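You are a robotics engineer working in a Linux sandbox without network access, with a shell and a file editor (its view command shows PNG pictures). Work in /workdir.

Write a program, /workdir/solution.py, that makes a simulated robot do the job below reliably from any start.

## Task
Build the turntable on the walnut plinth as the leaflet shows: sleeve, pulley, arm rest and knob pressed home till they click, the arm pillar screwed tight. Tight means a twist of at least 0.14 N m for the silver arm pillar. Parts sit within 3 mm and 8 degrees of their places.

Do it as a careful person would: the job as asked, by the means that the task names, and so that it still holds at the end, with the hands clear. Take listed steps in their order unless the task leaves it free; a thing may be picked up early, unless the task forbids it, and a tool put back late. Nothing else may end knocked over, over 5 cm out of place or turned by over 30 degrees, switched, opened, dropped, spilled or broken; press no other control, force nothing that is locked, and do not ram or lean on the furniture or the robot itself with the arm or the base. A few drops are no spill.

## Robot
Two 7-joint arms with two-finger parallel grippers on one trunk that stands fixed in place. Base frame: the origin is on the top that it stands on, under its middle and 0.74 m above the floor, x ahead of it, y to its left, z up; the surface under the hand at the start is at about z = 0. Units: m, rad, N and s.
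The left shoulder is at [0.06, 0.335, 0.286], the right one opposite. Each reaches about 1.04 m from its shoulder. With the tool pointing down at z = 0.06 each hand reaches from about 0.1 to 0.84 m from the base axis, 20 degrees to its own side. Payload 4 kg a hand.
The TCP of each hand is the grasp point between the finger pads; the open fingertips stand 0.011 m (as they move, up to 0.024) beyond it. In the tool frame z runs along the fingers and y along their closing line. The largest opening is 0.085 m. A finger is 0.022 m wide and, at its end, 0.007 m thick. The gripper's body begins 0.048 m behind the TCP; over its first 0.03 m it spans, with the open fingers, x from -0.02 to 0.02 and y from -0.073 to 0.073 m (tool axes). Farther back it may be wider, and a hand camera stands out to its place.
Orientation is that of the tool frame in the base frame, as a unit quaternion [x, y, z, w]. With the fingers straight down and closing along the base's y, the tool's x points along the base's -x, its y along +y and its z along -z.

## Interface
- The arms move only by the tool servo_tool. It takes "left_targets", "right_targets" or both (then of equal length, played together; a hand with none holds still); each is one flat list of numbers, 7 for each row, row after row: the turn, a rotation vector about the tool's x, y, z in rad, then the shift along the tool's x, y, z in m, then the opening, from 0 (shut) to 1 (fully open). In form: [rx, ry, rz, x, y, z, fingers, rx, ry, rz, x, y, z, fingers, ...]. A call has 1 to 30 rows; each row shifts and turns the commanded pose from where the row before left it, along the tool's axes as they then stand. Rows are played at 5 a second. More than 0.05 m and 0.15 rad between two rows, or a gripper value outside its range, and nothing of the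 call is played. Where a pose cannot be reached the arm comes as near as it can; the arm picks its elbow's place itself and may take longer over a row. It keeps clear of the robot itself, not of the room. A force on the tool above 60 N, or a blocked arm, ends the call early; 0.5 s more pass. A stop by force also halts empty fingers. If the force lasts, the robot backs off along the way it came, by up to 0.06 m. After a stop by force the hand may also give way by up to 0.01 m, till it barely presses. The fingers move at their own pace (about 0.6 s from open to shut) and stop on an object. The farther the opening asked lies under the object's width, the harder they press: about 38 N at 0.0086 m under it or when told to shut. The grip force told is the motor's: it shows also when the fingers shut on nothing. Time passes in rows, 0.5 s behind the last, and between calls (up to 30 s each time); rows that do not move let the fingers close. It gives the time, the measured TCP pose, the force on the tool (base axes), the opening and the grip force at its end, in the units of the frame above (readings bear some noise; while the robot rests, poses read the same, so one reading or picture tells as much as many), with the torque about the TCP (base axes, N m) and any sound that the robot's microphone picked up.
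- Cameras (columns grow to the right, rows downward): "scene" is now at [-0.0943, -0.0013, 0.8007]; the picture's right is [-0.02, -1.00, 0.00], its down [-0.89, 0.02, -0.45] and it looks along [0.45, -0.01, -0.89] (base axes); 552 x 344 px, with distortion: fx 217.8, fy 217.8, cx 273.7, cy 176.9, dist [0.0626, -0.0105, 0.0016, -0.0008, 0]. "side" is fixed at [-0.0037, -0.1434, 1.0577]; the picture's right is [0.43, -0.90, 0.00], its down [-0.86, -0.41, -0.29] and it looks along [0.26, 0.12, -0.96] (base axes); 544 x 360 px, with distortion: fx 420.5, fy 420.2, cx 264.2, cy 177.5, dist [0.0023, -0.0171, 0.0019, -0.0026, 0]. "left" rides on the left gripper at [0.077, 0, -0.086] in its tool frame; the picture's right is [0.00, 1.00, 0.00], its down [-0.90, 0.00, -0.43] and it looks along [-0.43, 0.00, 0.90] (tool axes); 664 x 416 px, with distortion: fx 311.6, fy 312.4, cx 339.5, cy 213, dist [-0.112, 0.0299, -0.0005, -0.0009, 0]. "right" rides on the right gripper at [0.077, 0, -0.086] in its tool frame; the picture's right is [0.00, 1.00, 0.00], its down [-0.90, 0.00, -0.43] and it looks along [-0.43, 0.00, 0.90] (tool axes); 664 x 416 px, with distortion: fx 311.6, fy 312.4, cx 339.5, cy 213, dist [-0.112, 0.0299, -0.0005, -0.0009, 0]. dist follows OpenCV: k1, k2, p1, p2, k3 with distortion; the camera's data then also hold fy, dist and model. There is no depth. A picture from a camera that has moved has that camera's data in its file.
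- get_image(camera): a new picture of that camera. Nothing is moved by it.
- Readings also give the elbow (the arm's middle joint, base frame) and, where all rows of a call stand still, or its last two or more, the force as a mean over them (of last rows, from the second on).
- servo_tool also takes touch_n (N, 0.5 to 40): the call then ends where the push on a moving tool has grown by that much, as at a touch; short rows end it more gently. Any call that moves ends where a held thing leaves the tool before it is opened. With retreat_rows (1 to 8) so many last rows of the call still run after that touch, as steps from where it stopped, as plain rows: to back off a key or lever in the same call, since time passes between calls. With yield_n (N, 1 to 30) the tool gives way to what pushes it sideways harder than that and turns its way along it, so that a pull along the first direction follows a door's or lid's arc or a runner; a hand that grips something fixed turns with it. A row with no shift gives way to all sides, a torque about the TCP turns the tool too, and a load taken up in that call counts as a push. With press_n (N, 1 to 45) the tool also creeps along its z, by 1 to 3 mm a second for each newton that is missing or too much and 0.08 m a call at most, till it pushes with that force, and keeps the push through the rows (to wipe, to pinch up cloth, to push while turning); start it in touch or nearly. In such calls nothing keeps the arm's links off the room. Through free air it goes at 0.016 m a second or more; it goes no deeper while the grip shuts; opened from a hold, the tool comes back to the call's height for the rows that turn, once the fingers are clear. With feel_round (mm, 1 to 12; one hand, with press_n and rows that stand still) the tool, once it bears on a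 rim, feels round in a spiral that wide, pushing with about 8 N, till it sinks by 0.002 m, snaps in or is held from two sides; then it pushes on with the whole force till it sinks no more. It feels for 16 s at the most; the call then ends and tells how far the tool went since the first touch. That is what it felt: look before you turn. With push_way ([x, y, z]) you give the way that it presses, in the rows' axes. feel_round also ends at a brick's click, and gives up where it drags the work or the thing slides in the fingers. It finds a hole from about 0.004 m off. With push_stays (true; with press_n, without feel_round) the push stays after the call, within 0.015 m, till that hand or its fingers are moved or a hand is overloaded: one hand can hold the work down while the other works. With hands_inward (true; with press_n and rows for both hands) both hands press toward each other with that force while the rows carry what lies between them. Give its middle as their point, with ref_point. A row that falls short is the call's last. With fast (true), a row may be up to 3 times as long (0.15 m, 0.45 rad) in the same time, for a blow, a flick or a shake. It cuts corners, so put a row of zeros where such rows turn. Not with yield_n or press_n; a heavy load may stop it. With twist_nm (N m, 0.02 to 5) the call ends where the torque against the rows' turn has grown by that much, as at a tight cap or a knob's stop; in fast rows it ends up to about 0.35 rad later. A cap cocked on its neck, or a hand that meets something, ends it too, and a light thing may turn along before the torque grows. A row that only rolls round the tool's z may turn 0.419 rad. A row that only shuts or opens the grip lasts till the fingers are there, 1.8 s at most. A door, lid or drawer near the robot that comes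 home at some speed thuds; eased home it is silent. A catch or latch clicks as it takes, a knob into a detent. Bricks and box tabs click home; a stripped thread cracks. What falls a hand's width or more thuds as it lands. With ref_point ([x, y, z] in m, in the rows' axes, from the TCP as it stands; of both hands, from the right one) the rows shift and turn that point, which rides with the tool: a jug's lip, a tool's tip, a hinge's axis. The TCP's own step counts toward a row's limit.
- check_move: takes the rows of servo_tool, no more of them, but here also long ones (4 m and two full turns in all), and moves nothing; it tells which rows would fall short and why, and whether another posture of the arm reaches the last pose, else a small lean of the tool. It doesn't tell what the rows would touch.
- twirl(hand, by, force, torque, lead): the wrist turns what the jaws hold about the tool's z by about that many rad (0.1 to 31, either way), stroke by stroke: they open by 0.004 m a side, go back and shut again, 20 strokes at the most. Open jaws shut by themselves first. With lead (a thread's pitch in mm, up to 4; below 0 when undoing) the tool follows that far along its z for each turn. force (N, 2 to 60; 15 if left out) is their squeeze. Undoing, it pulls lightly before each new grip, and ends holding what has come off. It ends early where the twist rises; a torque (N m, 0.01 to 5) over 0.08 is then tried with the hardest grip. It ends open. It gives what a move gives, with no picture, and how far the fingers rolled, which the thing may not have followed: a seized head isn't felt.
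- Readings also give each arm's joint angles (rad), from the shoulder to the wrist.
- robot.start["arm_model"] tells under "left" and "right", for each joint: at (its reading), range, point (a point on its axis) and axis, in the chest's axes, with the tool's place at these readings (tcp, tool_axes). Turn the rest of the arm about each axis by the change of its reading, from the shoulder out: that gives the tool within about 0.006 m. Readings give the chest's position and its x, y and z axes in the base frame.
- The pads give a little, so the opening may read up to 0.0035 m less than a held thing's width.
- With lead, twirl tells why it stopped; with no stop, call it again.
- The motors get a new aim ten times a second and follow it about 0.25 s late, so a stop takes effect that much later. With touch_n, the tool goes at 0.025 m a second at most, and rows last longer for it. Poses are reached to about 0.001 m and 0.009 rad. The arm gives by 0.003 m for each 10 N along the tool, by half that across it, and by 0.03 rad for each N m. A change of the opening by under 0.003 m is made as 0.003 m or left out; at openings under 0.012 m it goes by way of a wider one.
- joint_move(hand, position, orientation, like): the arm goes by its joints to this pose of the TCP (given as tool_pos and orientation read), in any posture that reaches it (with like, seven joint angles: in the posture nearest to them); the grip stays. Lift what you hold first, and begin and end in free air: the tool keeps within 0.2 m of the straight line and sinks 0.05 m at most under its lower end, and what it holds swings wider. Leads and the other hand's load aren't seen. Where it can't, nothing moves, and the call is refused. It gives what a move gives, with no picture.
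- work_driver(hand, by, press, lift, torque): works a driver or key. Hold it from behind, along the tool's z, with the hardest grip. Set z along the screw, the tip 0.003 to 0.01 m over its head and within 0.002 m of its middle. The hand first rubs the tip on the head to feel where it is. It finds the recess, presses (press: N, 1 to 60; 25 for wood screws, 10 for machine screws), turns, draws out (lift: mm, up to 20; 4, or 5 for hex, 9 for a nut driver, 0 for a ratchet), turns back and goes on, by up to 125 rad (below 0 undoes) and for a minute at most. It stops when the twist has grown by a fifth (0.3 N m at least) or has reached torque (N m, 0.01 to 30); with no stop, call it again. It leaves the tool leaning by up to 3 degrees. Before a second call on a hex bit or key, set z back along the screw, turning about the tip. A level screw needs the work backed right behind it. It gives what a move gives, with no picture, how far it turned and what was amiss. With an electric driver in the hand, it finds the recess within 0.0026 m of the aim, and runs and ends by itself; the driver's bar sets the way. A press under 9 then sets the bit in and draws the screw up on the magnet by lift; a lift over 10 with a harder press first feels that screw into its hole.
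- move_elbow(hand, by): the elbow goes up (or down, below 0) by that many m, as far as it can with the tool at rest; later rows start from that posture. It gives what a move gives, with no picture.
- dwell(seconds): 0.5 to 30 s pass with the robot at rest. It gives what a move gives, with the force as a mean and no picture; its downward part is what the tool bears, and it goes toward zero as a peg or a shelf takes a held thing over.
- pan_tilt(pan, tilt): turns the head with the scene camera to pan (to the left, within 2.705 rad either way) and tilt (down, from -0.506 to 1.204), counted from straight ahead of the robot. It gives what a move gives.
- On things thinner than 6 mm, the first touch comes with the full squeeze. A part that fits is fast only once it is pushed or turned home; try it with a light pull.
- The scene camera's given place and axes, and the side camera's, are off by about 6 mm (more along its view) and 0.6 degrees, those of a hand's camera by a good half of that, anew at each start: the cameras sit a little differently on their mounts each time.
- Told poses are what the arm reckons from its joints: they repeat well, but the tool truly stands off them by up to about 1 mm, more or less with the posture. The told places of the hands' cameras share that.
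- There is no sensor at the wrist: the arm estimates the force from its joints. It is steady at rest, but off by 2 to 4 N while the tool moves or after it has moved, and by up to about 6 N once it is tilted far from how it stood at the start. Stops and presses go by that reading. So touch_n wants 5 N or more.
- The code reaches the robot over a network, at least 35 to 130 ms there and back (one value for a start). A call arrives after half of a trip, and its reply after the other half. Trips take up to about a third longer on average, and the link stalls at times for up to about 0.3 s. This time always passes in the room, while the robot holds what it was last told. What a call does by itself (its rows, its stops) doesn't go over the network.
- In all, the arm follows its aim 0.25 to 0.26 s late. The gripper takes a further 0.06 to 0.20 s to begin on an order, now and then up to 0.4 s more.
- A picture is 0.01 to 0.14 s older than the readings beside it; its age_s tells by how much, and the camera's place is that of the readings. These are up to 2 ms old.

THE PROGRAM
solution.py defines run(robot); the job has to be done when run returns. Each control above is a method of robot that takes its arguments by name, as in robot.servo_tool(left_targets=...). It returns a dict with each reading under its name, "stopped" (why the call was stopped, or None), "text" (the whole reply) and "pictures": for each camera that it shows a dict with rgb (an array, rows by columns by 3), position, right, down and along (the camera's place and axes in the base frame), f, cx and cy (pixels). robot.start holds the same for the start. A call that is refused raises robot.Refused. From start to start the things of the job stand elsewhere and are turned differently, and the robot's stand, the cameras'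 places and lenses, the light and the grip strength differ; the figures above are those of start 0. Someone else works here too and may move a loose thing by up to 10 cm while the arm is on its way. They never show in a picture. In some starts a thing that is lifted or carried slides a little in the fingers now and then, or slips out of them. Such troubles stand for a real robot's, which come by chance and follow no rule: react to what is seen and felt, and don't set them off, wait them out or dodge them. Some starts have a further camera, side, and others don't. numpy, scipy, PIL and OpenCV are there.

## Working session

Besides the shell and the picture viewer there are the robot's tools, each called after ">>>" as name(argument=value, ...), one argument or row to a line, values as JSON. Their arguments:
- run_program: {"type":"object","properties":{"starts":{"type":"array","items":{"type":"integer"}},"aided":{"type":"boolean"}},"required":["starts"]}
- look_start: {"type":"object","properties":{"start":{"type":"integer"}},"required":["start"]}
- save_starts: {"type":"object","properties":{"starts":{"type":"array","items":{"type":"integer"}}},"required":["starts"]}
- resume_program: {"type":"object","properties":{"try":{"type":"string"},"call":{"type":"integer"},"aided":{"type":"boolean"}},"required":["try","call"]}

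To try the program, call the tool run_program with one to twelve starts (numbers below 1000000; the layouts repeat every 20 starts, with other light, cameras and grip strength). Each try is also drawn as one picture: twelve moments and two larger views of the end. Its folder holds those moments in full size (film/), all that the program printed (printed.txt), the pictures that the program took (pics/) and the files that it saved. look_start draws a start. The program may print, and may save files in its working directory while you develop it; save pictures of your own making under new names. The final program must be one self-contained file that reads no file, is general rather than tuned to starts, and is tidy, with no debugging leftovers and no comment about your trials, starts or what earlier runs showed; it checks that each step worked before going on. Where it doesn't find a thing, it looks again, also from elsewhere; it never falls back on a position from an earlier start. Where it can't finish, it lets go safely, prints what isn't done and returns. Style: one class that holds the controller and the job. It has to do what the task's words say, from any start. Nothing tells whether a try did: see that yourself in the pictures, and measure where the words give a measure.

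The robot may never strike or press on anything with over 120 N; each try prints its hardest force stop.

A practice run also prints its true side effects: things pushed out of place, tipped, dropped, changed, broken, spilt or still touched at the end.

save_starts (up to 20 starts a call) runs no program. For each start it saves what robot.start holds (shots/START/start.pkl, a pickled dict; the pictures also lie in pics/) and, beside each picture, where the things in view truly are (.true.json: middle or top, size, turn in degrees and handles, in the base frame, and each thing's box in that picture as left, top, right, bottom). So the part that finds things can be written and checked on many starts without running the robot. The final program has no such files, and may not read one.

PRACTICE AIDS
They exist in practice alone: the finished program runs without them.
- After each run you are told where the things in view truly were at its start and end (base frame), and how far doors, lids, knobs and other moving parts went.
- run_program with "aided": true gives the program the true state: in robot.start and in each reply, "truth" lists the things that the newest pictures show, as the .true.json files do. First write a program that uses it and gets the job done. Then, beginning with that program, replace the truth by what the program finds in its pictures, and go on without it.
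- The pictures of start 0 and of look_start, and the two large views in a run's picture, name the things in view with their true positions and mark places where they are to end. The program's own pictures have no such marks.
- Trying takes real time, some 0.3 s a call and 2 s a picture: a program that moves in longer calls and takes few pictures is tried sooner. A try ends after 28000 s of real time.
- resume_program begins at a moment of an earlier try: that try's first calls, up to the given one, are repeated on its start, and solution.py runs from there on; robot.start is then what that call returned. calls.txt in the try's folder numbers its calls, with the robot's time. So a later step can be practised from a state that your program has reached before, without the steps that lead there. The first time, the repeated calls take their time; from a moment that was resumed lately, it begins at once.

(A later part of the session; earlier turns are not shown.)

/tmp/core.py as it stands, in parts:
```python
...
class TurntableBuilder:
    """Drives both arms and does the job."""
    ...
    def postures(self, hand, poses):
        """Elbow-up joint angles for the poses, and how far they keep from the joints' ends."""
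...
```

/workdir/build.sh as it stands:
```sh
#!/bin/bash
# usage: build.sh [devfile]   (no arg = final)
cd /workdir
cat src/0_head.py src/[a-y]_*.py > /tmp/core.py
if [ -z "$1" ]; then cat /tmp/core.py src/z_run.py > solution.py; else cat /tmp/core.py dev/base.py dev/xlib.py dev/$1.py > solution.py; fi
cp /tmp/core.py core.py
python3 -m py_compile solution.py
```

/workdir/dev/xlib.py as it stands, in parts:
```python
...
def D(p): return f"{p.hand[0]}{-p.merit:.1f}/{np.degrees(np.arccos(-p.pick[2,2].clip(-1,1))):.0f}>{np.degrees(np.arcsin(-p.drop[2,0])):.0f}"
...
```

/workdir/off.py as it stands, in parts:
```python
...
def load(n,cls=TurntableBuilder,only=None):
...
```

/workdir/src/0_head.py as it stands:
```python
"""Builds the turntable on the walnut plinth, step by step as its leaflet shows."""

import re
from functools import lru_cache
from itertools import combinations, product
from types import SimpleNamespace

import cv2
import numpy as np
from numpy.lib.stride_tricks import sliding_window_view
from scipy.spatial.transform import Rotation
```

```bash
cd /workdir; cat src/f_plan.py; cat src/h_track.py
```

```text
    # ------------------------------------------------------------ planning a carry

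    def seat(self, name):
        """The pose in which a part is home."""
        if name == "counterweight" and "tonearm" in self.fitted:
            return self.where["tonearm"] @ frame(None, STEPS[name].seat - STEPS["tonearm"].seat)
        return self.plinth @ frame(None, STEPS[name].seat)

    def margin(self, name, tools, width, play):
        """How many times over (up to three) the hand has the room that it needs, with this play round the part."""
        shut = hand_spheres(width)
        spheres = np.vstack([hand_spheres(width + play), shut[shut[:, 2] == shut[:, 2].max()]])
        needed = 0.001 + 0.06 * (fingertip(width) - spheres[:, 2])
        gaps = clearance(self.obstacles([name]), carry_all(tools, spheres[:, :3]), spheres[:, 3], 3 * needed)
        return (gaps / needed).min(1)

    def grips(self, name, pose, ways=None):
        """For each hand, hold and spin about its axis: the tool's pose at a part, and how well the hand fits there."""
        ways = ways or holds(name)
        spins = np.array([pose @ frame(turn(spin * EZ)) for spin in ways.spins])
        tools = (spins[None] @ ways.tools[:, None]).reshape(-1, 4, 4)
        widths, merit = np.repeat(ways.widths, len(spins)), np.full((2, len(tools)), -np.inf)
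        floor = self.ground(carry(pose, PARTS[name].edges[:, :3])).min()
        for width in np.unique(widths):
            spheres = hand_spheres(width)
            able = np.nonzero((widths == width) & (tools[:, 2, 2] < -0.3) & (np.abs(tools[:, 2, 1]) < 0.45))[0]
            heights = tools[able, 2, :3] @ spheres[:, :3].T + tools[able, 2, 3:] - spheres[:, 3]
            able = able[heights.min(1) > floor + 0.001]
            if not len(able):
                continue
            fit = np.full(len(tools), -np.inf)
            tight = self.margin(name, tools[able], width, 0.004)
            able, tight = able[tight > 0.4], tight[tight > 0.4]
            if not len(able):
                continue
            fit[able] = (0.3 * self.margin(name, tools[able], width, 0.011).clip(-2, 2) - 0.8 / tight - 3 * (tight < 1)
                         - 2 * np.abs(tools[able, 2, 1]) - 0.7 * np.arccos(-tools[able, 2, 2].clip(-1, 1)))
            for k, hand in enumerate(HANDS):
                gap, room = self.room_for(hand, tools[able], spheres[spheres[:, 3] > 0.006], self.obstacles([name]), False)
                room = np.minimum(room, self.postures(hand, frame(None, 0.06 * EZ) @ tools[able])[1])
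                merit[k, able] = np.where((gap > 0.012) & (room > 0.06),
                                          fit[able] - 0.15 / room.clip(0.06, 0.4) - 0.02 / gap.clip(0.012, 1), -np.inf)
        shape = (len(ways.tools), len(spins))
        return SimpleNamespace(ways=ways, pose=pose, tools=tools.reshape(*shape, 4, 4), merit=merit.reshape(2, *shape))

    def takings(self, name, pose):
        """The grips on a part as it lies; one that is alike at both ends counts either way up."""
        part = PARTS[name]
        return [self.grips(name, p) for p in [pose, pose @ frame(turn(np.pi * EX), 2 * part.middle)][:1 + part.reversible]]

    def carries(self, starts, end, count=1, straight=False):
        """The best ways to carry a part from the grips at one pose to those at another.

        straight: the tool's z has to run along the part's axis."""
        ways, plans = end.ways, []
        for start, (k, hand) in product(starts, enumerate(HANDS)):
            able = np.nonzero(np.isfinite(start.merit[k].max(1) + end.merit[k].max(1))
                              & (np.abs(ways.leans) < (0.01 if straight else 4)))[0]
            if not len(able):
                continue
            wrists = [self.postures(hand, g.tools[able].reshape(-1, 4, 4))[0][:, 6].reshape(len(able), -1) for g in (start, end)]
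            merit = (ways.merits[able, None, None] + start.merit[k, able, :, None] + end.merit[k, able, None, :]
                     - 0.04 * np.abs(wrists[0][:, :, None] - wrists[1][:, None, :])
                     - 0.4 * (hand in self.parked) - 0.4 * (hand not in self.calibrated))
            for _ in range(count):
                h, i, j = np.unravel_index(merit.argmax(), merit.shape)
                if np.isfinite(merit[h, i, j]):
                    pick, drop = start.tools[able[h], i], end.tools[able[h], j]
                    plans.append(SimpleNamespace(hand=hand, merit=merit[h, i, j], width=ways.widths[able[h]], start=start.pose,
                                                 pick=pick, drop=drop, end=drop @ inverse(pick) @ start.pose))
                    alike = np.abs(ways.leans[able] - ways.leans[able[h]]) < 0.2
                    near = [np.cos(ways.spins - ways.spins[n]) > 0.8 for n in (i, j)]
                    merit -= 0.4 * alike[:, None, None] * (1.0 * near[0][:, None] + near[1])
                    merit[h, i, j] = -np.inf
        return sorted(plans, key=lambda plan: -plan.merit)

    def free_spots(self, name, count):
        """Flat places with room all round, where a part may be put down for a new grip."""
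        feet = self.feet()[::3, ::3].reshape(-1, 3)
        around = (PARTS[name].radius + 0.012) * np.array([heading(k * np.pi / 4) for k in range(8)])
        feet = feet[(np.ptp(self.ground(feet[:, None] + around), axis=1) == 0) & (feet[:, 0] > 0.12)]
        standing = [s for s in self.obstacles([name]) + MAST if not (s.half[:2] > 0.09).all()]
        gaps = np.min([distance(standing, feet + z * EZ) - 0.5 * z for z in (0.008, 0.03, 0.07)], 0) - PARTS[name].radius
        gaps = np.minimum(gaps, np.where(feet[:, 2] < 0.03, distance(placed(DECK.solids, self.plinth), feet + 0.03 * EZ), 1) - 0.04)
        reach = [np.abs(np.linalg.norm((feet - self.arms[hand].shoulder)[:, :2], axis=1) - 0.47) for hand in HANDS]
        merit = np.minimum(gaps, 0.05) - 0.05 * np.max(reach, 0) - 0.2 * np.min(reach, 0)
        spots = []
        while len(spots) < count:
            spots.append(feet[merit.argmax()])
            merit[np.linalg.norm(feet - spots[-1], axis=1) < 0.1] = -np.inf
        return spots

    def stops(self, name, spots):
        """Poses in which a part may be put down: for each spot, each way that it rests and each heading."""
        part = PARTS[name]
        for spot, tilt in product(spots, part.tilts[1:] if name == "hub" else part.tilts):
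            for yaw in np.arange(8 if 0 < tilt < np.pi or part.keyed else 1) * np.pi / 4:
                rotation = turn(yaw * EZ) @ turn(tilt * EY)
                pose = frame(rotation, spot - rotation @ part.middle)
                yield shifted(pose, (spot[2] - lowest(part, pose)) * EZ)

    def detours(self, name, starts, goal, straight):
        """Ways to put a part down elsewhere or otherwise, from where it is best carried on to its goal."""
        merits, spots, stops = goal.ways.merits, self.free_spots(name, 9), []
        taking = np.max([start.merit.max(2) for start in starts], 0) + merits
        fitting = np.where(np.abs(goal.ways.leans) < (0.01 if straight else 4), goal.merit.max(2), -np.inf)
        for batch in (spots[:2], spots[2:5], spots[5:]):
            stops += [self.grips(name, pose) for pose in self.stops(name, batch)]
            holding = np.array([stop.merit.max(2) for stop in stops])
            onward = (holding + merits + fitting).max((1, 2))
            for _ in range(2):
                further = (holding + onward[:, None, None]).max(0)
                onward = np.maximum(onward, (holding + merits + further).max((1, 2)) - 3)
            total = (holding + taking).max((1, 2)) + onward
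            if total.max() > -12:
                break
        plans = []
        for k in np.argsort(-total)[:4]:
            for plan in self.carries(starts, stops[k], 2) if np.isfinite(total[k]) else ():
                plan.merit += onward[k]
                plans.append(plan)
        return sorted(plans, key=lambda plan: -plan.merit)

    def drops(self, hand, ends):
        """The tool's poses that bring the held part, as it sits in the fingers, to one of the ends; the best first.

        Where the fingers would touch down before the part does, they stop that much short."""
        load, options = self.load[hand], []
        ways = hold_set([(inverse(load.pose), load.width, 0, 0)], PARTS[load.name].spins)
        for short in (0, 0.003, 0.006, 0.01, 0.016):
            for end in ends:
                grips = self.grips(load.name, shifted(end, short * EZ), ways)
                merit = grips.merit[HANDS.index(hand), 0] - 0.1 * self.effort(hand, grips.tools[0])
                options += [option for option in zip(merit, grips.tools[0]) if np.isfinite(option[0])]
            if options:
                break
        return [tool for _, tool in sorted(options, key=lambda option: -option[0])]

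    # ------------------------------------------------------------ keeping track of things

    def forget(self, name):
        if name in self.where:
            self.last_seen[name] = self.where.pop(name)

    def is_there(self, name, pose, views, screens):
        return self.likeness(name, pose, views, screens) > 0.25

    def middle(self, name):
        return carry(self.where[name], PARTS[name].middle)

    def close_ups(self, point, count, distances=(0.17, 0.21, 0.27), views=(), axis=0 * EZ):
        """Pictures of a point from near by and from different sides, by the hand that is at work if it can.

        views: those at hand; axis: a line to look along, as far as that can be done."""
        hands = sorted(HANDS, key=lambda h: (self.load[h] is None, h in self.parked))
        taken, screens = [], self.screens(self.where)
        for hand in hands:
            if self.load[self.other(hand)] or len(taken) == count:
                break
            self.ready(hand)
            if not self.load[hand]:
                self.jaws[hand] = OPEN
            poses, _ = self.vantages(hand, point, distances, (-0.45, -0.2, 0, 0.25))
            eyes = (poses @ self.mount[hand])[:, :3, 3]
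            around = point + 0.012 * np.array([EX, -EX, EY, -EY]) + 0.008 * EZ
            cost = (0.5 * np.array([hidden(screens, around, eye).sum() for eye in eyes]) + 8 * np.linalg.norm(eyes - point, axis=1)
                    - 4 * np.minimum(np.abs(unit(eyes - point) @ axis), 0.7))
            while len(taken) < count and len(poses):
                alike = sum(np.exp(8 * (unit(eyes - point) @ unit(self.camera(v)[:3, 3] - point) - 1)) for v in [*views, *taken])
                view = self.look_from(hand, poses, cost + 0.2 * self.effort(hand, poses) + 2 * alike)
                if not view:
                    break
                taken.append(view)
        return taken

    def audit(self, views, but=None):
        """Forget the loose parts that the views should show and do not."""
        for name in [name for name in self.where if name not in self.fitted + [but]]:
            part, screens = PARTS[name], self.screens([name])
            points = carry(self.where[name], part.edges[::5, :3])
            clear = [view for view in views if self.shows(view, points, screens)[1].mean() > 0.7
                     and np.linalg.norm(self.camera(view)[:3, 3] - self.middle(name)) < 0.33]
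            if clear and not (self.is_there(name, self.where[name], clear, screens)
                              or self.is_there(name, self.refit(name, clear)[0], clear, screens)):
                self.forget(name)

    def refit(self, name, views):
        """A part's pose and likeness, fitted anew from where it is thought to be."""
        pose, screens = self.where[name], self.screens([name])
        if name in SMALL_PARTS:
            free = self.settle(name, pose, views, screens)
            pose, credit = max(free, self.lay_flat(name, free[0], views, screens), key=lambda fit: fit[1])
            return self.right_way_up(name, pose, views, screens), credit
        pose = self.refine(PARTS[name], pose, views, self.freedoms(name, pose, 0.002, 0.01), (5, 3, 2, 2), screens)[0]
        return pose, self.likeness(name, pose, views, screens)

    def inspect(self, name):
        """Look at a part from near by, to know just how it lies; tells the credit, and forgets the part if that is low."""
        part, views, credit = PARTS[name], [], 0.35
        for _ in range(2):
            views += self.close_ups(self.middle(name), 2, 0.8 * part.radius + np.array([0.15, 0.19, 0.25]), views,
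                                    self.where[name][:3, 2] * (name == "knob"))
            if len(views) < 2:
                break
            fits = [self.refit(name, views)]
            if name in SMALL_PARTS:
                pose, credit = self.recognise(name, self.middle(name), views, 0.008, self.screens([name]))
                fits.append((pose, credit - 0.05))
            pose, credit = max(fits, key=lambda fit: fit[1])
            if credit < 0.1:
                break
            self.where[name] = pose
            if credit > 0.6:
                break
        if credit < 0.3:
            self.forget(name)
        self.audit(views, name)
        return credit

    def missing(self):
        held = [load.name for load in self.load.values() if load]
        return [name for name in STEPS if name not in self.where and name not in held]

    @staticmethod
    def clash(one, two):
        return np.linalg.norm(one.middle - two.middle) < 0.013

    def finds(self, name, chart, views, count):
        """The poses that the views suggest for a part, the likeliest first."""
        finds = []
        for spot in self.spots(name, *chart, count):
            pose, credit = self.try_spot(name, spot, views)
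            finds.append(SimpleNamespace(name=name, pose=pose, credit=credit, middle=carry(pose, PARTS[name].middle)))
            if credit > 1:
                break
        finds.sort(key=lambda find: -find.credit)
        return [find for k, find in enumerate(finds) if not any(self.clash(find, better) for better in finds[:k])]

    def examine(self, name, finds):
        """Look at the doubtful finds of a part from near by, and keep the one that holds up."""
        best, most, last = None, 0.35, self.last_seen.get(name)
        for find in finds:
            self.where[name] = find.pose
            credit = self.inspect(name)
            pose = self.where.pop(name, None)
            if credit > most:
                best, most = pose, credit
            if credit > 0.55:
                break
        self.last_seen[name] = last
        if best is not None:
            self.where[name] = best

    def take_stock(self, views, count):
        """Find the missing parts in the views, trying so many spots for each."""
        chart = self.chart(views)
        for stage in STAGES:
            options = [self.finds(name, chart, views, count) for name in stage if name in self.missing()]
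            options = {finds[0].name: finds for finds in options if finds}
            choice = max(product(*(finds[:3] for finds in options.values())),
                         key=lambda c: sum(find.credit for find in c) - sum(self.clash(*pair) for pair in combinations(c, 2)))
            for find in sorted(choice, key=lambda find: -find.credit):
                taken = [SimpleNamespace(middle=self.middle(name)) for name in self.where if name not in self.fitted]
                finds = [f for f in sorted(options[find.name], key=lambda f: f is not find)
                         if f.credit > 0 and not any(self.clash(f, other) for other in taken)]
                if finds and finds[0].credit > max([0.55] + [f.credit + 0.15 for f in finds[1:]]):
                    self.where[find.name] = finds[0].pose
                else:
                    self.examine(find.name, finds[:1 + count // 3])

    def scan(self, points, views=()):
        """Pictures of these points on the table, by one hand and then by the other for what is left."""
        views = list(views)
        for hand in sorted(HANDS, key=lambda h: h in self.parked):
            near = points[points[:, 1] * np.sign(self.arms[hand].shoulder[1]) > -0.22]
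            if len(near) and np.sum(sum(self.in_sight(v.hand, v.tool, near) for v in views) + np.zeros(len(near)) < 2) > 0.1 * len(near):
                views += self.ready(hand)
                views += self.survey(hand, near, views)
        return views

    def search(self, needed=()):
        """Find the missing parts round where they were last, and the needed ones anywhere on the table."""
        for name in self.missing():
            if self.last_seen.get(name) is not None and name in self.missing() and (name in needed or name not in self.given_up):
                x, y, _ = carry(inverse(self.board), carry(self.last_seen[name], PARTS[name].middle))
                reach = PARTS[name].radius + 0.11
                views = self.scan(self.patch((x - reach, x + reach), (y - reach, y + reach)))
                self.audit(views)
                self.take_stock(views, 6)
        if set(needed) & set(self.missing()):
            views = self.scan(self.patch((-0.39, 0.36), (-0.66, 0.66)))
            self.audit(views)
            self.take_stock(views, 15)
        self.given_up = set(self.missing())

    def locate(self, name):
        """Know where all loose parts are, and just how this one lies."""
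        for _ in range(3):
            self.search([name])
            if name in self.where:
                self.inspect(name)
                self.search()
            if name in self.where:
                return
        raise Setback(f"the {name} is not to be found")

    def check_plinth(self):
        """Measure the plinth's pose again, and find it anew if it has been moved."""
        old = self.plinth
        for anew in (False, True):
            if anew:
                self.plinth = self.glimpse_plinth(self.overview())[1]
            views = self.close_ups(carry(self.plinth, (-0.03, 0, PLINTH_TOP * MM)), 2 + anew, (0.27, 0.32))
            if anew:
                self.place_plinth(views)
            screens = [solid for name in self.fitted for solid in placed(PARTS[name].solids, self.plinth @ inverse(old) @ self.where[name])]
            screens += [solid for hand in HANDS if self.load[hand] for view in views
                        for solid in placed(PARTS[self.load[hand].name].solids, view.tool @ self.load[hand].pose)]
            pose, found = self.refine(DECK, self.plinth, views, np.array([0.004, 0.004, 0, 0, 0, 0.02]), (10, 8, 5, 3, 2, 2), screens)
            if found > 0.45:
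                self.plinth = pose
                self.where.update({name: pose @ inverse(old) @ self.where[name] for name in self.fitted})
                return
        self.plinth = old
```

```bash
cd /workdir; cat dev/xlib.py | head -120; cat dev/a1.py; cat dev/base.py | head -60; cat an.sh lg.sh
```

```text
def tilt(pose): return np.degrees(angle_between(pose[:3, 2], EZ))
def bmid(n,pose):
    e=PARTS[n].edges[:,:3]; return carry(pose,(e.min(0)+e.max(0))/2)
def D(p): return f"{p.hand[0]}{-p.merit:.1f}/{np.degrees(np.arccos(-p.pick[2,2].clip(-1,1))):.0f}>{np.degrees(np.arcsin(-p.drop[2,0])):.0f}"
def P(b,x): return (carry(inverse(b.plinth),x)*1e3).round(1)
def ERR(b,n,pose):
    if n not in b.truth: return ''
    t=b.truth[n]; return f"err{((bmid(n,pose)-t['centre'])*1e3).round(1)} tilt{tilt(pose):.0f}/{t['tilt']}"
def wrap(name,after=None,before=None):
    f=getattr(Dev,name)
    def g(b,*a,**k):
        if before: before(b,*a,**k)
        r=f(b,*a,**k)
        if after:
            try: after(b,r,*a,**k)
            except Exception: b.log('LOGERR',name,traceback.format_exc()[-300:])
        return r
    setattr(Dev,name,g)
def st(b,h,t):
    s=b.state; b.log(t,h[0],P(b,b.held(h)[:3,3] if b.load[h] else b.pose(h)[:3,3]),'F',s[h+'_contact_force'],'w',s[h+'_grip_width'],b.said()[:160])
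def tag(t):
    def f(b,*a,**k): b.tag=t+' '+' '.join(x for x in a if isinstance(x,str) and x in PARTS)
    return f
wrap('report',lambda b,r,t:b.log('REPORT',t))
wrap('fit',lambda b,r,n:b.log('== DONE',n,b.true(n) if n in b.truth else ''),None)
wrap('persist',None,lambda b,t,*a:a and a[0] not in b.fitted and (b.log('== STEP',a[0]),b.checkpoint(a[0])))
wrap('calibrate',None,lambda b,h:setattr(b,'tag','cal'))
wrap('survey',lambda b,r,h,*a,**k:b.log('survey',h,len(r)),lambda b,*a,**k:setattr(b,'tag','survey'))
wrap('inspect',lambda b,r,n:b.log('inspect',n,round(r,2),ERR(b,n,b.where[n]) if n in b.where else 'GONE'),tag('inspect'))
wrap('verify',lambda b,r,n:b.log('verify',n,P(b,b.where[n][:3,3]),ERR(b,n,b.where[n])),tag('verify'))
wrap('is_there',lambda b,r,n,p,V,S:(not r or b.tag.startswith(('grip','verify'))) and b.log('there',n,r,round(b.likeness(n,p,V,S),2),'' if r else ERR(b,n,p)))
wrap('reach_for',lambda b,r,n,pl:b.log('plan',n,len(pl),r and D(r),r and (carry(inverse(r.pick)@r.start,PARTS[n].middle)*1e3).round(1),r and round(b.jaws[r.hand]*1e3)))
wrap('grip',lambda b,r,n,p,**k:st(b,p.hand,'gripped'),tag('grip'))
wrap('put_down',lambda b,r,h,d:st(b,h,'put'))
def _sl0(b,h,v,d): b.l0=b.load[h].pose
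wrap('side_view',lambda b,r,h:b.log('side view',bool(r)))
wrap('study_load',lambda b,r,h,v,d:b.log('inhand',((b.load[h].pose-b.l0)[:3,3]*1e3).round(1),np.degrees(turn_vector(b.load[h].pose[:3,:3]@b.l0[:3,:3].T)).round(1),round(b.edge_match(PARTS[b.load[h].name],b.held(h),[v]).mean(),2),ERR(b,b.load[h].name,b.held(h))),_sl0)
wrap('drift',lambda b,r,*a:b.log('drift',((r[0]@b.plinth-b.plinth)[:3,3]*1e3).round(1),round(r[1],2)))
wrap('line_up',None,tag('lineup'))
wrap('lower',lambda b,r,h,by,f:st(b,h,f'lower{by*1e3:.1f}/{f}'))
wrap('press',lambda b,r,h,m:b.log('pressed',m,'maxF',b.maxf,b.sounds),lambda b,*a:setattr(b,'maxf',0))
wrap('touch_top',lambda b,r,n:b.log('proud',n,round(r[1]*1e3,1)),tag('top'))
wrap('check_plinth',lambda b,r:b.log('plinth',(b.plinth-b.p0)[:3,3]*1e3,b.true('plinth') if 'plinth' in b.truth else ''),lambda b:(setattr(b,'p0',b.plinth),setattr(b,'tag','plinth')))
def _call(b,r,c,**a):
    b.maxf=max(getattr(b,'maxf',0),*[r.get(h+'_contact_force',[0,0,0])[2] for h in HANDS])
    if c=='twirl' or a.get('feel_round'): st(b,a.get('hand') or ('left' if 'left_targets' in a else 'right'),c)
    elif 'heard' in r['text'] or (r['stopped'] and 'as much as' not in r['stopped']): b.log('NOTE',c,b.said())
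    for n in ('leaflet','plinth',*PARTS):
        if n in b.truth:
            c=np.array(b.truth[n]['centre']); o=b.__dict__.setdefault('tc',{}).get(n,c); b.tc[n]=c
            cur=next((s for s in STEPS if s not in b.fitted),None)
            if n!=cur and np.linalg.norm(c-o)>0.0015: b.log('MOVED',n,((c-o)*1e3).round(),b.truth[n]['tilt'])
wrap('call',_call)
def _fs(b,r,n,c,V,k): b.log('finds',n,len(V),*[f"{f.credit:.2f}/{np.linalg.norm(bmid(n,f.pose)-b.truth[n]['centre'])*1e3 if n in b.truth else -1:.0f}" for f in r[:3]])
wrap('finds',_fs)
wrap('take_stock',lambda b,r,V,k:b.log('stock missing',b.missing()))
wrap('search',None,lambda b,*a:b.missing() and b.log('search',b.missing()))
def main(b):
    if b.resumed: b.get_bearings=lambda:None; f=b.fit; b.fit=lambda n: n in b.fitted or f(n)
    b.build()


import pickle, time, traceback
np.set_printoptions(precision=2, suppress=True, linewidth=200)
FULL = dict(pulley='brass motor pulley', sleeve='brass bearing sleeve', hub='cream drive hub', idler='rubber idler wheel', pillar='silver arm pillar', knob='teal speed knob', rest='black arm rest', counterweight='brass counterweight', adapter='yellow singles adapter', weight='black record weight', platter='spoked platter', tonearm='tonearm', plinth='walnut plinth', leaflet='turntable leaflet')
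class Dev(TurntableBuilder):
    def __init__(self, robot):
        self.shots = []; self.truth = {}; self.n = 0; self.tag = ''; self.t0 = time.time()
        super().__init__(robot)
        self.note(robot.start)
    def note(self, reply):
        for t in reply.get('truth') or []:
            for k, n in FULL.items():
                if n == t['name']: self.truth[k] = t
    def call(self, control, **a):
        r = super().call(control, **a); self.n += 1; self.note(r); self.reply = r
        return r
    def shortfall(self, hand, poses):
        r = super().shortfall(hand, poses); self.n += 1
        if r: self.log('short', r[:170])
        return r
    def look(self, hand):
        v = super().look(hand)
        self.shots.append(dict(hand=hand, tool=v.tool, opening=v.opening, lens=v.lens, rgb=self.reply['pictures'][hand]['rgb'], tag=self.tag, n=self.n, truth=dict(self.truth), q=self.joints(hand)))
        v.id = len(self.shots) - 1
        return v
    def log(self, *a):
        print(f"[{self.n} {self.state['time_s']:.0f}s v{len(self.shots)}]", *a, file=self.__dict__.setdefault('lf', None) or self.__dict__.__setitem__('lf', open('log.txt', 'w')) or self.lf, flush=True)
    KEEP = 'mount calibrated plinth board leaflet clutter shirt where fitted'.split()
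    def save(self):
        pickle.dump(dict(shots=self.shots, truth=self.truth, start={k: v for k, v in self.state.items() if k not in ('pictures','truth')}, **{k: getattr(self, k) for k in self.KEEP}), open('dump.pkl', 'wb'))
    def checkpoint(self, label):
        d={k: v for k, v in self.__dict__.items() if k not in ('robot','shots','lf','reply','views','said')}
        d['state']={k: v for k, v in self.state.items() if k!='pictures'}
        pickle.dump(d, open(f'cp_{label}.pkl', 'wb')); open('cps.txt','a').write(f'{label} {self.n}\n')
    def true(self, n):
        t=self.truth[n]; return f"{n} {carry(inverse(self.plinth),t['centre'])*1e3} z{np.array(t['foot_top_z'])*1e3} tilt{t['tilt']} yaw{t['yaw']}"
    def said(self):
        r=self.reply; h='right' if 'right_contact_force' in r else 'left'
        return ' | '.join(l for l in r['text'].splitlines() if not l.startswith(('left_','right_','left joints','right joints','stops so far','chest','head ','time_s','pictures','truth')))[:400].replace('the force on the tool changed by as much as was asked','touch').split('; the commanded')[0]
def run(robot):
    if 'CP' in globals():
        import base64, zlib
        b = Dev.__new__(Dev); b.__dict__.update(pickle.loads(zlib.decompress(base64.b64decode(CP)))); b.robot = robot; b.shots = []; b.views = []; b.t0 = time.time(); b.resumed = True
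        b.state.update(robot.start)
    else: b = Dev(robot); b.resumed = False
    try: main(b)
    except Exception: b.log(traceback.format_exc()); print('CRASH', traceback.format_exc()[-500:])
    b.log('real', round(time.time() - b.t0)); b.save()
_uw = Dev.unwind
def _unwind(self, hand):
    q = self.joints(hand); r = _uw(self, hand); self.log('unwind', r, q, self.joints(hand)); return r
Dev.unwind = _unwind
#!/bin/bash
for d in /workdir/runs/$(printf %03d $1)_start${2:-*}; do echo "-- ${d##*/}"; grep -E "side view|REPORT|short|MOVED|NOTE|GONE|False|LOGERR|Error|feel|servo_tool|search" $d/log.txt | grep -v "heard: snap$\|unwind\|is built" | sed -E 's/ +/ /g; s/\[ /[/g; s/^\[[0-9]+ [0-9]+s /[/; s/row [0-9, ]+ \(/(/' | cut -c1-${W:-110}; done
#!/bin/bash
# lg.sh run start from [to] : log of a step range, compact
f=$(ls -d /workdir/runs/$(printf %03d $1)_start$2)/log.txt
awk -v a="STEP $3" -v b="STEP ${4:-zzz}" 'index($0,a){p=1} index($0,b){p=0} p' $f | sed -E 's/stopped in row [0-9]+ \((left|right) hand\): //; s/ +/ /g; s/\[ /[/g' | cut -c1-${W:-150}
```

```bash
cd /workdir; ls runs | tail -30; W=200 ./lg.sh 25 74 pulley | head -120
```

```text
021_start43
021_start51
022_start40
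023_start42
023_start44
023_start45
023_start46
023_start47
023_start48
024_start49
024_start50
024_start52
024_start53
024_start54
024_start55
024_start56
024_start57
024_start58
024_start59
024_start64
024_start71
025_start70
025_start72
025_start73
025_start74
025_start78
025_start79
026_start74
027_start74
028_start74
[82 111s v24] == STEP pulley
[88 147s v26] there pillar False 0.02 err[0.2 0.8 -0.2] tilt0/0
[88 147s v26] inspect pulley 0.97 err[-0.3 0.3 -0.2] tilt90/90
[93 161s v26] plan pulley 3 r6.3/38>-52 [0. 0. 27.] 32
[94 161s v27] there pulley True 1.12 
[99 166s v27] gripped r [-149.4 -316. 16.8] F [-0.8, 1.0, 0.5] w 0.016 
[101 167s v27] short right hand would fall short: row 12, 13, 14, 15, 16, 17, 18, 19, 21 (row 12: joint 1, 6 at its end (1 is at the shoulder); short by 0.004 m and 0.017 rad; another posture
[102 168s v27] unwind False [1.72 -0.94 2.15 2.2 0.5 1.09 -0.87] [1.49 -0.61 1.81 2.04 0.17 1.5 -0.73]
[103 168s v27] short right hand would fall short: row 11, 12, 13, 14, 15, 16, 17, 18 (row 11: joint 1, 6 at its end (1 is at the shoulder); short by 0.008 m and 0.017 rad; another posture of 
[104 169s v27] unwind False [1.49 -0.61 1.81 2.04 0.17 1.5 -0.73] [1.49 -0.61 1.81 2.04 0.17 1.51 -0.73]
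[105 169s v27] short right hand would fall short: row 11, 12, 13, 14, 15, 16, 17, 18 (row 11: joint 1, 6 at its end (1 is at the shoulder); short by 0.018 m and 0.052 rad; another posture of 
[106 170s v27] unwind False [1.49 -0.61 1.81 2.04 0.17 1.51 -0.73] [1.49 -0.61 1.81 2.04 0.17 1.51 -0.73]
[107 170s v27] short right hand would fall short: row 12, 13, 14, 15, 16, 17, 18, 19, 21 (row 12: joint 1, 6 at its end (1 is at the shoulder); short by 0.014 m and 0.052 rad; another posture
[108 171s v27] unwind False [1.49 -0.61 1.81 2.04 0.17 1.51 -0.73] [1.49 -0.61 1.81 2.04 0.17 1.51 -0.73]
[109 171s v27] short right hand would fall short: row 13, 14, 15, 16, 17, 18, 19, 20, 22 (row 13: joint 1, 6 at its end (1 is at the shoulder); short by 0.02 m and 0.07 rad; another posture o
[110 172s v27] unwind False [1.49 -0.61 1.81 2.04 0.17 1.51 -0.73] [1.49 -0.61 1.81 2.04 0.17 1.51 -0.73]
[110 172s v27] REPORT Setback: the right hand finds no way with the pulley.
[115 176s v28] unwind False [2.53 -0.31 2.03 2.11 0.05 0.83 -1.81] [2.4 -0.23 1.93 2.03 -0.04 0.98 -1.74]
[116 176s v28] short right hand would fall short: row 4, 5, 6, 7 (row 4: joint 1 at its end (1 is at the shoulder); short by 0.018 m and 0.087 rad; another posture of the arm reaches the last
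[117 177s v28] unwind False [2.4 -0.23 1.93 2.03 -0.04 0.98 -1.74] [2.4 -0.23 1.93 2.03 -0.04 0.98 -1.74]
[118 178s v28] unwind False [2.4 -0.23 1.93 2.03 -0.04 0.98 -1.74] [2.4 -0.23 1.93 2.03 -0.04 0.98 -1.74]
[119 178s v28] short right hand would fall short: row 4, 5, 6, 7 (row 4: joint 1 at its end (1 is at the shoulder); short by 0.017 m and 0.07 rad; another posture of the arm reaches the last 
[120 179s v28] unwind False [2.4 -0.23 1.93 2.03 -0.04 0.98 -1.74] [2.4 -0.23 1.93 2.03 -0.04 0.98 -1.74]
[121 180s v28] unwind False [2.4 -0.23 1.93 2.03 -0.04 0.98 -1.74] [2.4 -0.23 1.93 2.03 -0.04 0.98 -1.74]
[122 180s v28] short right hand would fall short: row 4, 5, 6, 7 (row 4: joint 1 at its end (1 is at the shoulder); short by 0.013 m and 0.07 rad; another posture of the arm reaches the last 
[123 181s v28] unwind False [2.4 -0.23 1.93 2.03 -0.04 0.98 -1.74] [2.4 -0.23 1.93 2.03 -0.04 0.98 -1.74]
[124 182s v28] unwind False [2.4 -0.23 1.93 2.03 -0.04 0.98 -1.74] [2.4 -0.23 1.93 2.03 -0.04 0.98 -1.74]
[125 182s v28] short right hand would fall short: row 13, 14, 15 (row 13: joint 1 at its end (1 is at the shoulder); short by 0.004 m and 0.052 rad; another posture of the arm reaches the las
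[126 182s v28] unwind False [2.4 -0.23 1.93 2.03 -0.04 0.98 -1.74] [2.4 -0.23 1.93 2.03 -0.04 0.98 -1.74]
[127 183s v28] unwind False [2.4 -0.23 1.93 2.03 -0.04 0.98 -1.74] [2.4 -0.23 1.93 2.03 -0.04 0.98 -1.74]
[128 183s v28] short right hand would fall short: row 13 (row 13: joint 1 at its end (1 is at the shoulder); short by 0.003 m and 0.035 rad; another posture of the arm reaches the last pose)
[129 184s v28] unwind False [2.4 -0.23 1.93 2.03 -0.04 0.98 -1.74] [2.4 -0.23 1.93 2.03 -0.04 0.98 -1.74]
[130 185s v28] unwind False [2.4 -0.23 1.93 2.03 -0.04 0.98 -1.74] [2.4 -0.23 1.93 2.03 -0.04 0.98 -1.74]
[131 185s v28] short right hand would fall short: row 14, 15, 16, 17 (row 14: joint 1 at its end (1 is at the shoulder); short by 0.009 m and 0.122 rad; another posture of the arm reaches the
[132 186s v28] unwind False [2.4 -0.23 1.93 2.03 -0.04 0.98 -1.74] [2.4 -0.23 1.93 2.03 -0.04 0.98 -1.74]
[132 186s v28] plinth [0.5 -1.32 0. ] plinth [0.21 0.62 42. ] z[9. 75.] tilt0 yaw-90.0
[133 187s v28] unwind False [2.4 -0.23 1.93 2.03 -0.04 0.98 -1.74] [2.4 -0.23 1.93 2.03 -0.04 0.98 -1.74]
[134 187s v28] short right hand would fall short: row 5, 6, 7, 8, 9, 10, 11, 12, 13 (row 5: joint 1 at its end (1 is at the shoulder); short by 0.016 m and 0.105 rad; another posture of the a
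[135 188s v28] unwind False [2.4 -0.23 1.93 2.03 -0.04 0.98 -1.74] [2.4 -0.23 1.93 2.03 -0.04 0.98 -1.74]
[136 188s v28] unwind False [2.4 -0.23 1.93 2.03 -0.04 0.98 -1.74] [2.4 -0.23 1.93 2.03 -0.04 0.98 -1.74]
[137 188s v28] short right hand would fall short: row 5, 6, 7, 8, 9, 10, 11, 12, 13 (row 5: joint 1 at its end (1 is at the shoulder); short by 0.022 m and 0.122 rad; another posture of the a
[138 189s v28] unwind False [2.4 -0.23 1.93 2.03 -0.04 0.98 -1.74] [2.4 -0.23 1.93 2.03 -0.04 0.98 -1.74]
[139 190s v28] unwind False [2.4 -0.23 1.93 2.03 -0.04 0.98 -1.74] [2.4 -0.23 1.93 2.03 -0.04 0.98 -1.74]
[140 190s v28] short right hand would fall short: row 6, 7, 8, 9, 10, 11, 12, 13, 14 (row 6: joint 1 at its end (1 is at the shoulder); short by 0.017 m and 0.122 rad; another posture of the 
[141 191s v28] unwind False [2.4 -0.23 1.93 2.03 -0.04 0.98 -1.74] [2.4 -0.23 1.93 2.03 -0.04 0.98 -1.74]
[142 192s v28] unwind False [2.4 -0.23 1.93 2.03 -0.04 0.98 -1.74] [2.4 -0.23 1.93 2.03 -0.04 0.98 -1.74]
[143 192s v28] short right hand would fall short: row 6, 7, 8, 9, 10, 11, 12, 13, 14 (row 6: joint 1 at its end (1 is at the shoulder); short by 0.016 m and 0.122 rad; another posture of the 
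[144 193s v28] unwind False [2.4 -0.23 1.93 2.03 -0.04 0.98 -1.74] [2.4 -0.23 1.93 2.03 -0.04 0.98 -1.74]
[144 193s v28] REPORT Setback: the right hand finds no way with the pulley.
[146 195s v28] unwind False [2.4 -0.23 1.93 2.03 -0.04 0.98 -1.74] [2.4 -0.23 1.93 2.03 -0.04 0.98 -1.74]
[150 197s v29] unwind False [2.64 -0.26 1.97 2.02 0.01 0.92 -1.97] [2.62 -0.25 1.96 2.01 -0. 0.93 -1.95]
[151 197s v29] short right hand would fall short: row 12, 13, 14, 15, 16, 17 (row 12: joint 1 at its end (1 is at the shoulder); short by 0.002 m and 0.052 rad; another posture of the arm rea
[152 198s v29] unwind False [2.62 -0.25 1.96 2.01 -0. 0.93 -1.95] [2.62 -0.25 1.96 2.01 -0. 0.93 -1.95]
[153 198s v29] unwind False [2.62 -0.25 1.96 2.01 -0. 0.93 -1.95] [2.62 -0.25 1.96 2.01 -0. 0.93 -1.95]
[154 198s v29] short right hand would fall short: row 13, 14, 15 (row 13: joint 1 at its end (1 is at the shoulder); short by 0.006 m and 0.105 rad; another posture of the arm reaches the las
[155 199s v29] unwind False [2.62 -0.25 1.96 2.01 -0. 0.93 -1.95] [2.62 -0.25 1.96 2.01 -0. 0.93 -1.95]
[156 200s v29] unwind False [2.62 -0.25 1.96 2.01 -0. 0.93 -1.95] [2.62 -0.25 1.96 2.01 -0. 0.93 -1.95]
[157 200s v29] short right hand would fall short: row 13, 14, 15, 16, 17, 18, 19 (row 13: joint 1 at its end (1 is at the shoulder); short by 0.008 m and 0.122 rad; another posture of the arm
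[158 201s v29] unwind False [2.62 -0.25 1.96 2.01 -0. 0.93 -1.95] [2.62 -0.25 1.96 2.01 -0. 0.94 -1.95]
[159 202s v29] unwind False [2.62 -0.25 1.96 2.01 -0. 0.94 -1.95] [2.62 -0.25 1.96 2.01 -0. 0.94 -1.95]
[160 202s v29] short right hand would fall short: row 13, 14, 15, 16, 17, 18, 19, 20, 21 (row 13: joint 1 at its end (1 is at the shoulder); short by 0.005 m and 0.105 rad; another posture of
[161 203s v29] unwind False [2.62 -0.25 1.96 2.01 -0. 0.94 -1.95] [2.62 -0.25 1.96 2.01 -0. 0.93 -1.95]
[162 204s v29] unwind False [2.62 -0.25 1.96 2.01 -0. 0.93 -1.95] [2.62 -0.25 1.96 2.01 -0. 0.93 -1.95]
[163 204s v29] short right hand would fall short: row 13 (row 13: joint 1 at its end (1 is at the shoulder); short by 0.003 m and 0.052 rad; another posture of the arm reaches the last pose)
[164 204s v29] unwind False [2.62 -0.25 1.96 2.01 -0. 0.93 -1.95] [2.62 -0.25 1.96 2.01 -0. 0.93 -1.95]
[165 205s v29] unwind False [2.62 -0.25 1.96 2.01 -0. 0.93 -1.95] [2.62 -0.25 1.96 2.01 -0. 0.94 -1.95]
[166 205s v29] short right hand would fall short: row 3, 4, 5, 6 (row 3: joint 1 at its end (1 is at the shoulder); short by 0.014 m and 0.087 rad; another posture of the arm reaches the last
[167 206s v29] unwind False [2.62 -0.25 1.96 2.01 -0. 0.94 -1.95] [2.62 -0.25 1.96 2.01 -0. 0.93 -1.95]
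[167 206s v29] plinth [0. 0.98 0. ] plinth [0.21 -0.35 42. ] z[9. 75.] tilt0 yaw-90.0
[168 207s v29] unwind False [2.62 -0.25 1.96 2.01 -0. 0.93 -1.95] [2.62 -0.25 1.96 2.01 -0. 0.94 -1.95]
[171 212s v29] lower33.9/5 r [-48.1 9.1 58.9] F [-0.3, 0.8, 0.9] w 0.016 touch
[173 215s v29] put r [-28.8 -9. 130.1] F [-0.3, 1.1, -0.7] w 0.0269 
[175 223s v29] unwind True [2.69 -0.92 2.02 1.98 0.22 0.86 -1.49] [0.29 0.39 0. 1.83 -0.58 1.33 -0.81]
[181 229s v31] inspect pulley 1.08 err[-0.7 0.4 -0.2] tilt90/90
[183 233s v31] plan pulley 10 r5.3/30>-60 [-1.8 -0. 24.3] 20
[184 233s v32] there pulley True 0.84 
[188 237s v32] gripped r [-47.5 8.3 58.8] F [0.3, 1.4, 0.8] w 0.016 
[192 242s v33] drift [-0.5 0.3 0.1] 0.92
[192 242s v33] inhand [-0.2 -0.1 0. ] [-0.1 0.2 -0.2] 0.51 err[-1.4 1.2 0.2] tilt0/180
[195 246s v33] lower20.9/6 r [51. 84.1 52. ] F [-0.2, -0.5, 0.6] w 0.016 touch
[199 251s v33] pressed 18 maxF 17.0 
[203 256s v33] plan pulley 6 r1.1/0>-0 [0. 0. 34.7] 0
[204 256s v34] drift [0.3 -0.6 -0.1] 0.69
[208 260s v34] lower19.1/6 r [50.7 83.2 96.7] F [-0.9, 0.3, 2.1] w 0.0 touch
[209 262s v34] lower7.5/8 r [50.9 83.1 96.7] F [-0.9, 0.5, 2.4] w 0.0 touch
[209 262s v34] proud pulley 0.5
[213 266s v34] NOTE servo_tool heard: snap
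[214 267s v34] pressed 50 maxF 29.4 heard: snap
[218 270s v35] drift [0.3 -0.6 -0.1] 0.83
[218 270s v35] there pulley True 0.7 
[218 270s v35] verify pulley [51. 84.2 52.1] err[-0.4 0.7 0.6] tilt0/180
[218 270s v35] == DONE pulley pulley [51.45 83.5 62. ] z[51. 72.] tilt180 yaw-150.0
[218 270s v35] == STEP sleeve
[224 276s v37] inspect sleeve 1.42 err[-0.1 0.2 -0.5] tilt0/0
[228 288s v37] plan sleeve 3 l3.4/0>-0 [-0. 0. 20.4] 43
[229 288s v38] there sleeve True 1.27 
[234 294s v38] gripped l [-187.6 -147.9 -0. ] F [1.1, 0.8, 4.2] w 0.0269 
[238 297s v39] drift [0. -0.5 0.2] 0.78
[238 297s v39] inhand [-0.5 0.1 -0.1] [0.1 -0.2 0. ] 0.53 err[-0.2 -0.4 0.4] tilt1/0
[242 302s v39] lower24.7/6 l [7.7 27.1 36.5] F [-0.9, -1.1, 2.9] w 0.0269 touch
[246 306s v39] pressed 18 maxF 16.3 
[250 313s v39] plan sleeve 6 l1.1/0>-0 [0. 0. 29.7] 0
[251 313s v40] drift [0.5 0.2 -0.1] 0.71
[253 316s v40] lower19.0/6 l [8.7 27. 87.2] F [0.0, -0.9, 4.1] w 0.0 touch
[254 317s v40] lower8.1/8 l [8.8 26.9 87.2] F [-0.1, -1.2, 4.1] w 0.0 touch
[254 317s v40] proud sleeve 1.1
[258 322s v40] NOTE servo_tool heard: snap
[259 323s v40] pressed 50 maxF 32.7 heard: snap
[263 327s v41] drift [0.3 0.2 0.2] 0.74
[263 327s v41] there sleeve True 0.99 
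[263 327s v41] verify sleeve [7.9 26.8 35.4] err[-0.4 0.2 -0.1] tilt0/0
[263 327s v41] == DONE sleeve sleeve [8.29 26.62 49. ] z[35. 62.] tilt0 yaw-176.0
[263 327s v41] == STEP hub
[269 334s v43] inspect hub -0.0 GONE
[269 334s v43] search ['hub']
[273 340s v44] survey left 1
[286 357s v47] survey right 3
[286 357s v47] finds hub 4 1.03/1
[286 357s v47] stock missing []
[288 365s v47] plan hub 6 r3.8/19>30 [5.3 -0. 18.8] 68
```

```bash
cd /workdir; export OMP_NUM_THREADS=1 OPENBLAS_NUM_THREADS=1; ./build.sh a1; cat off.py | head -40; cat > qd.py <<'E'
import pickle,glob,sys,numpy as np
np.set_printoptions(precision=2,suppress=True,linewidth=200)
import core
from core import *
st=pickle.load(open('shots/0/start.pkl','rb'))
class R: start=st
b=TurntableBuilder(R)
for d in sorted(glob.glob('runs/02[1-5]_start*')):
    try: D=pickle.load(open(d+'/dump.pkl','rb'))
    except Exception as e: continue
    out=[]
    for k,s in enumerate(D['shots']):
        q=s['q']; a=b.postures(s['hand'],s['tool'][None])[0][0]
        dev=np.abs(q-a)[:3].max()
        if dev>0.9: out.append(f"  v{k} {s['tag']} {s['hand'][0]} q{q[:4]} nom{a[:4]} p{s['tool'][:3,3]}")
    print(d,len(D['shots']),len(out))
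    for o in out:
        if 'grip' in o or 'lineup' in o: print(o)
E
python3 qd.py
```

```text
import pickle, cv2, numpy as np, importlib, glob, time
from core import *
import core
from vz import gam, grid
np.set_printoptions(precision=2, suppress=True, linewidth=200)
class Fake:
    class Refused(Exception): pass
    def __init__(s,start): s.start=start
def rundir(n):
    if isinstance(n,tuple): return '/workdir/runs/%03d_start%d'%n
    return glob.glob('/workdir/runs/%03d_*'%n)[0]
def load(n,cls=TurntableBuilder,only=None):
    d=pickle.load(open(rundir(n)+'/dump.pkl','rb'))
    d['start']['pictures']={h:dict(f=311.6,cx=339.5,cy=213,rgb=np.zeros((416,664,3))) for h in HANDS}
    b=cls(Fake(d['start'])); b.lens.update({s['hand']:s['lens'] for s in d['shots']})
    for k,v in d.items():
        if k not in('shots','start'): setattr(b,k,v)
    V=[]
    for i,s in enumerate(d['shots']):
        im=cv2.GaussianBlur(s['rgb'].astype(np.float32),(0,0),0.7)
        V.append(SimpleNamespace(**s,id=i,image=im,field=edge_field(im),materials=materials(im,edge_field(im))) if (only is None or only(i,s)) else None)
    return b,V
def overlay(b,v,things,k=1,center=None,w=80,col=(0,255,0),h=None,screens=(),text=None):
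    img=gam(v.rgb[...,::-1]); cam=b.camera(v)
    if center is not None:
        c=project(v.lens,carry(inverse(cam),center)); h=h or w
        o=c-(w,h); size=(int(2*w*k),int(2*h*k))
    else: o=np.zeros(2); size=(int(img.shape[1]*k),int(img.shape[0]*k))
    M=np.array([[1/k,0,o[0]],[0,1/k,o[1]]])
    out=cv2.warpAffine(img,M,size,flags=cv2.INTER_CUBIC|cv2.WARP_INVERSE_MAP)
    cols=[col,(0,0,255),(255,0,255),(255,255,0),(0,255,255)]
    for t in things:
        th,pose=t[:2]
        e=b.seen_edges(v,cam,th,pose,screens)
        if not len(e): continue
        px=(project(v.lens,carry(inverse(cam)@pose,e[:,:3]))-o)*k
        for p in px: cv2.circle(out,(int(round(p[0]*8)),int(round(p[1]*8))),6,t[2] if len(t)>2 else col,-1,cv2.LINE_AA,3)
    if text: cv2.putText(out,text,(3,14),0,0.45,(0,255,255),1,cv2.LINE_AA)
    return out
def tilt(pose): return np.degrees(angle_between(pose[:3, 2], EZ))
runs/021_start40 96 8
  v94 lineup  l q[-0.03  0.47 -0.93  1.93] nom[ 0.65  0.31 -0.    1.96] p[0.36 0.11 0.18]
runs/021_start41 99 7
runs/021_start43 97 5
  v42 lineup  l q[1.31 0.54 0.94 2.06] nom[ 0.64  0.41 -0.    2.03] p[0.36 0.11 0.12]
runs/021_start51 130 18
  v27 grip pulley l q[ 0.47  1.13 -1.07  1.33] nom[ 0.94  0.85 -0.    1.35] p[ 0.44 -0.14  0.07]
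  v40 lineup  r q[1.78 1.45 1.43 1.05] nom[ 1.32  1.12 -0.    1.02] p[0.34 0.08 0.11]
  v47 lineup  r q[ 2.46 -0.65  2.04  2.2 ] nom[ 0.14  0.39 -0.    2.17] p[ 0.34 -0.1   0.16]
runs/022_start40 1 0
runs/023_start42 99 5
  v39 grip sleeve l q[1.6  0.98 0.91 1.44] nom[ 1.14  0.83 -0.    1.41] p[ 0.24 -0.08  0.09]
  v71 lineup  r q[-0.23  1.4  -1.28  1.83] nom[ 0.45  0.87 -0.    1.86] p[0.33 0.1  0.11]
runs/023_start44 19 3
runs/023_start45 94 13
  v81 grip counterweight l q[ 0.79  1.09 -0.96  1.21] nom[ 1.2   0.88 -0.    1.23] p[ 0.27 -0.23  0.08]
  v82 lineup  l q[ 0.37  0.93 -1.01  1.28] nom[ 0.83  0.71 -0.    1.3 ] p[ 0.43 -0.08  0.16]
  v92 lineup  r q[ 0.36  0.76 -0.99  1.55] nom[ 0.92  0.55 -0.    1.57] p[0.35 0.06 0.17]
runs/023_start46 95 5
runs/023_start47 88 4
runs/023_start48 92 5
runs/024_start49 104 8
  v36 lineup  r q[1.8  1.43 1.04 1.12] nom[ 1.38  1.23 -0.    1.1 ] p[0.38 0.08 0.11]
runs/024_start55 108 13
  v100 grip adapter r q[0.52 0.95 1.07 1.7 ] nom[-0.09  0.71  0.    1.67] p[ 0.48 -0.32  0.08]
  v101 lineup  r q[1.35 0.43 1.02 2.05] nom[ 0.59  0.3  -0.    2.02] p[ 0.35 -0.05  0.17]
runs/024_start56 105 13
  v25 grip pulley r q[ 2.16 -1.42  1.93  0.75] nom[-0.66  1.22  0.    0.73] p[ 0.52 -0.58  0.07]
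  v46 grip sleeve l q[1.56 1.24 0.98 1.53] nom[ 1.04  1.02 -0.    1.51] p[0.51 0.04 0.07]
  v52 grip hub r q[0.31 0.99 1.3  1.81] nom[-0.42  0.61  0.    1.78] p[ 0.46 -0.55  0.09]
runs/024_start57 109 8
  v38 lineup  r q[ 0.91  0.81 -0.97  1.78] nom[ 1.5   0.58 -0.    1.81] p[0.28 0.12 0.16]
  v73 lineup  l q[-0.12  1.28 -0.92  1.58] nom[ 0.38  1.03 -0.    1.6 ] p[ 0.33 -0.07  0.12]
runs/024_start64 122 4
  v34 grip pulley r q[-0.02  1.25  1.44  2.25] nom[-0.86  0.66  0.    2.22] p[ 0.21 -0.4   0.08]
  v71 grip rest r q[ 0.38  0.99 -0.93  1.95] nom[ 0.97  0.72 -0.    1.98] p[0.14 0.13 0.07]
runs/024_start71 154 27
  v86 lineup  l q[ 0.34  1.15 -0.93  1.25] nom[ 0.74  0.95 -0.    1.27] p[ 0.28 -0.13  0.13]
  v132 grip tonearm r q[1.04 0.68 1.04 2.05] nom[ 0.34  0.49 -0.    2.02] p[ 0.36 -0.21  0.1 ]
  v133 lineup  r q[1.15 0.66 1.04 1.84] nom[ 0.48  0.48 -0.    1.82] p[ 0.36 -0.13  0.15]
  v144 lineup  l q[1.65 0.55 1.06 1.89] nom[ 0.92  0.38 -0.    1.86] p[0.3  0.01 0.17]
  v145 lineup  r q[1.05 0.46 1.24 2.13] nom[ 0.13  0.26 -0.    2.1 ] p[ 0.34 -0.11  0.22]
runs/025_start70 103 4
  v66 grip knob l q[ 0.51  1.24 -0.99  1.39] nom[ 0.98  0.98 -0.    1.41] p[ 0.16 -0.13  0.07]
runs/025_start72 93 4
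runs/025_start73 101 3
runs/025_start74 109 16
  v26 grip pulley r q[ 1.71 -0.93  2.13  2.2 ] nom[-0.71  0.64  0.    2.17] p[ 0.21 -0.41  0.08]
  v60 grip pillar r q[ 0.81  1.   -1.15  1.7 ] nom[ 1.43  0.65 -0.    1.73] p[0.13 0.14 0.08]
  v61 lineup  r q[-0.37  0.76 -1.2   1.99] nom[ 0.4   0.41 -0.    2.02] p[ 0.4  -0.18  0.12]
  v76 grip rest r q[ 0.49  1.18 -1.05  1.54] nom[ 1.02  0.87 -0.    1.56] p[0.14 0.14 0.07]
runs/025_start78 92 5
runs/025_start79 87 4
```

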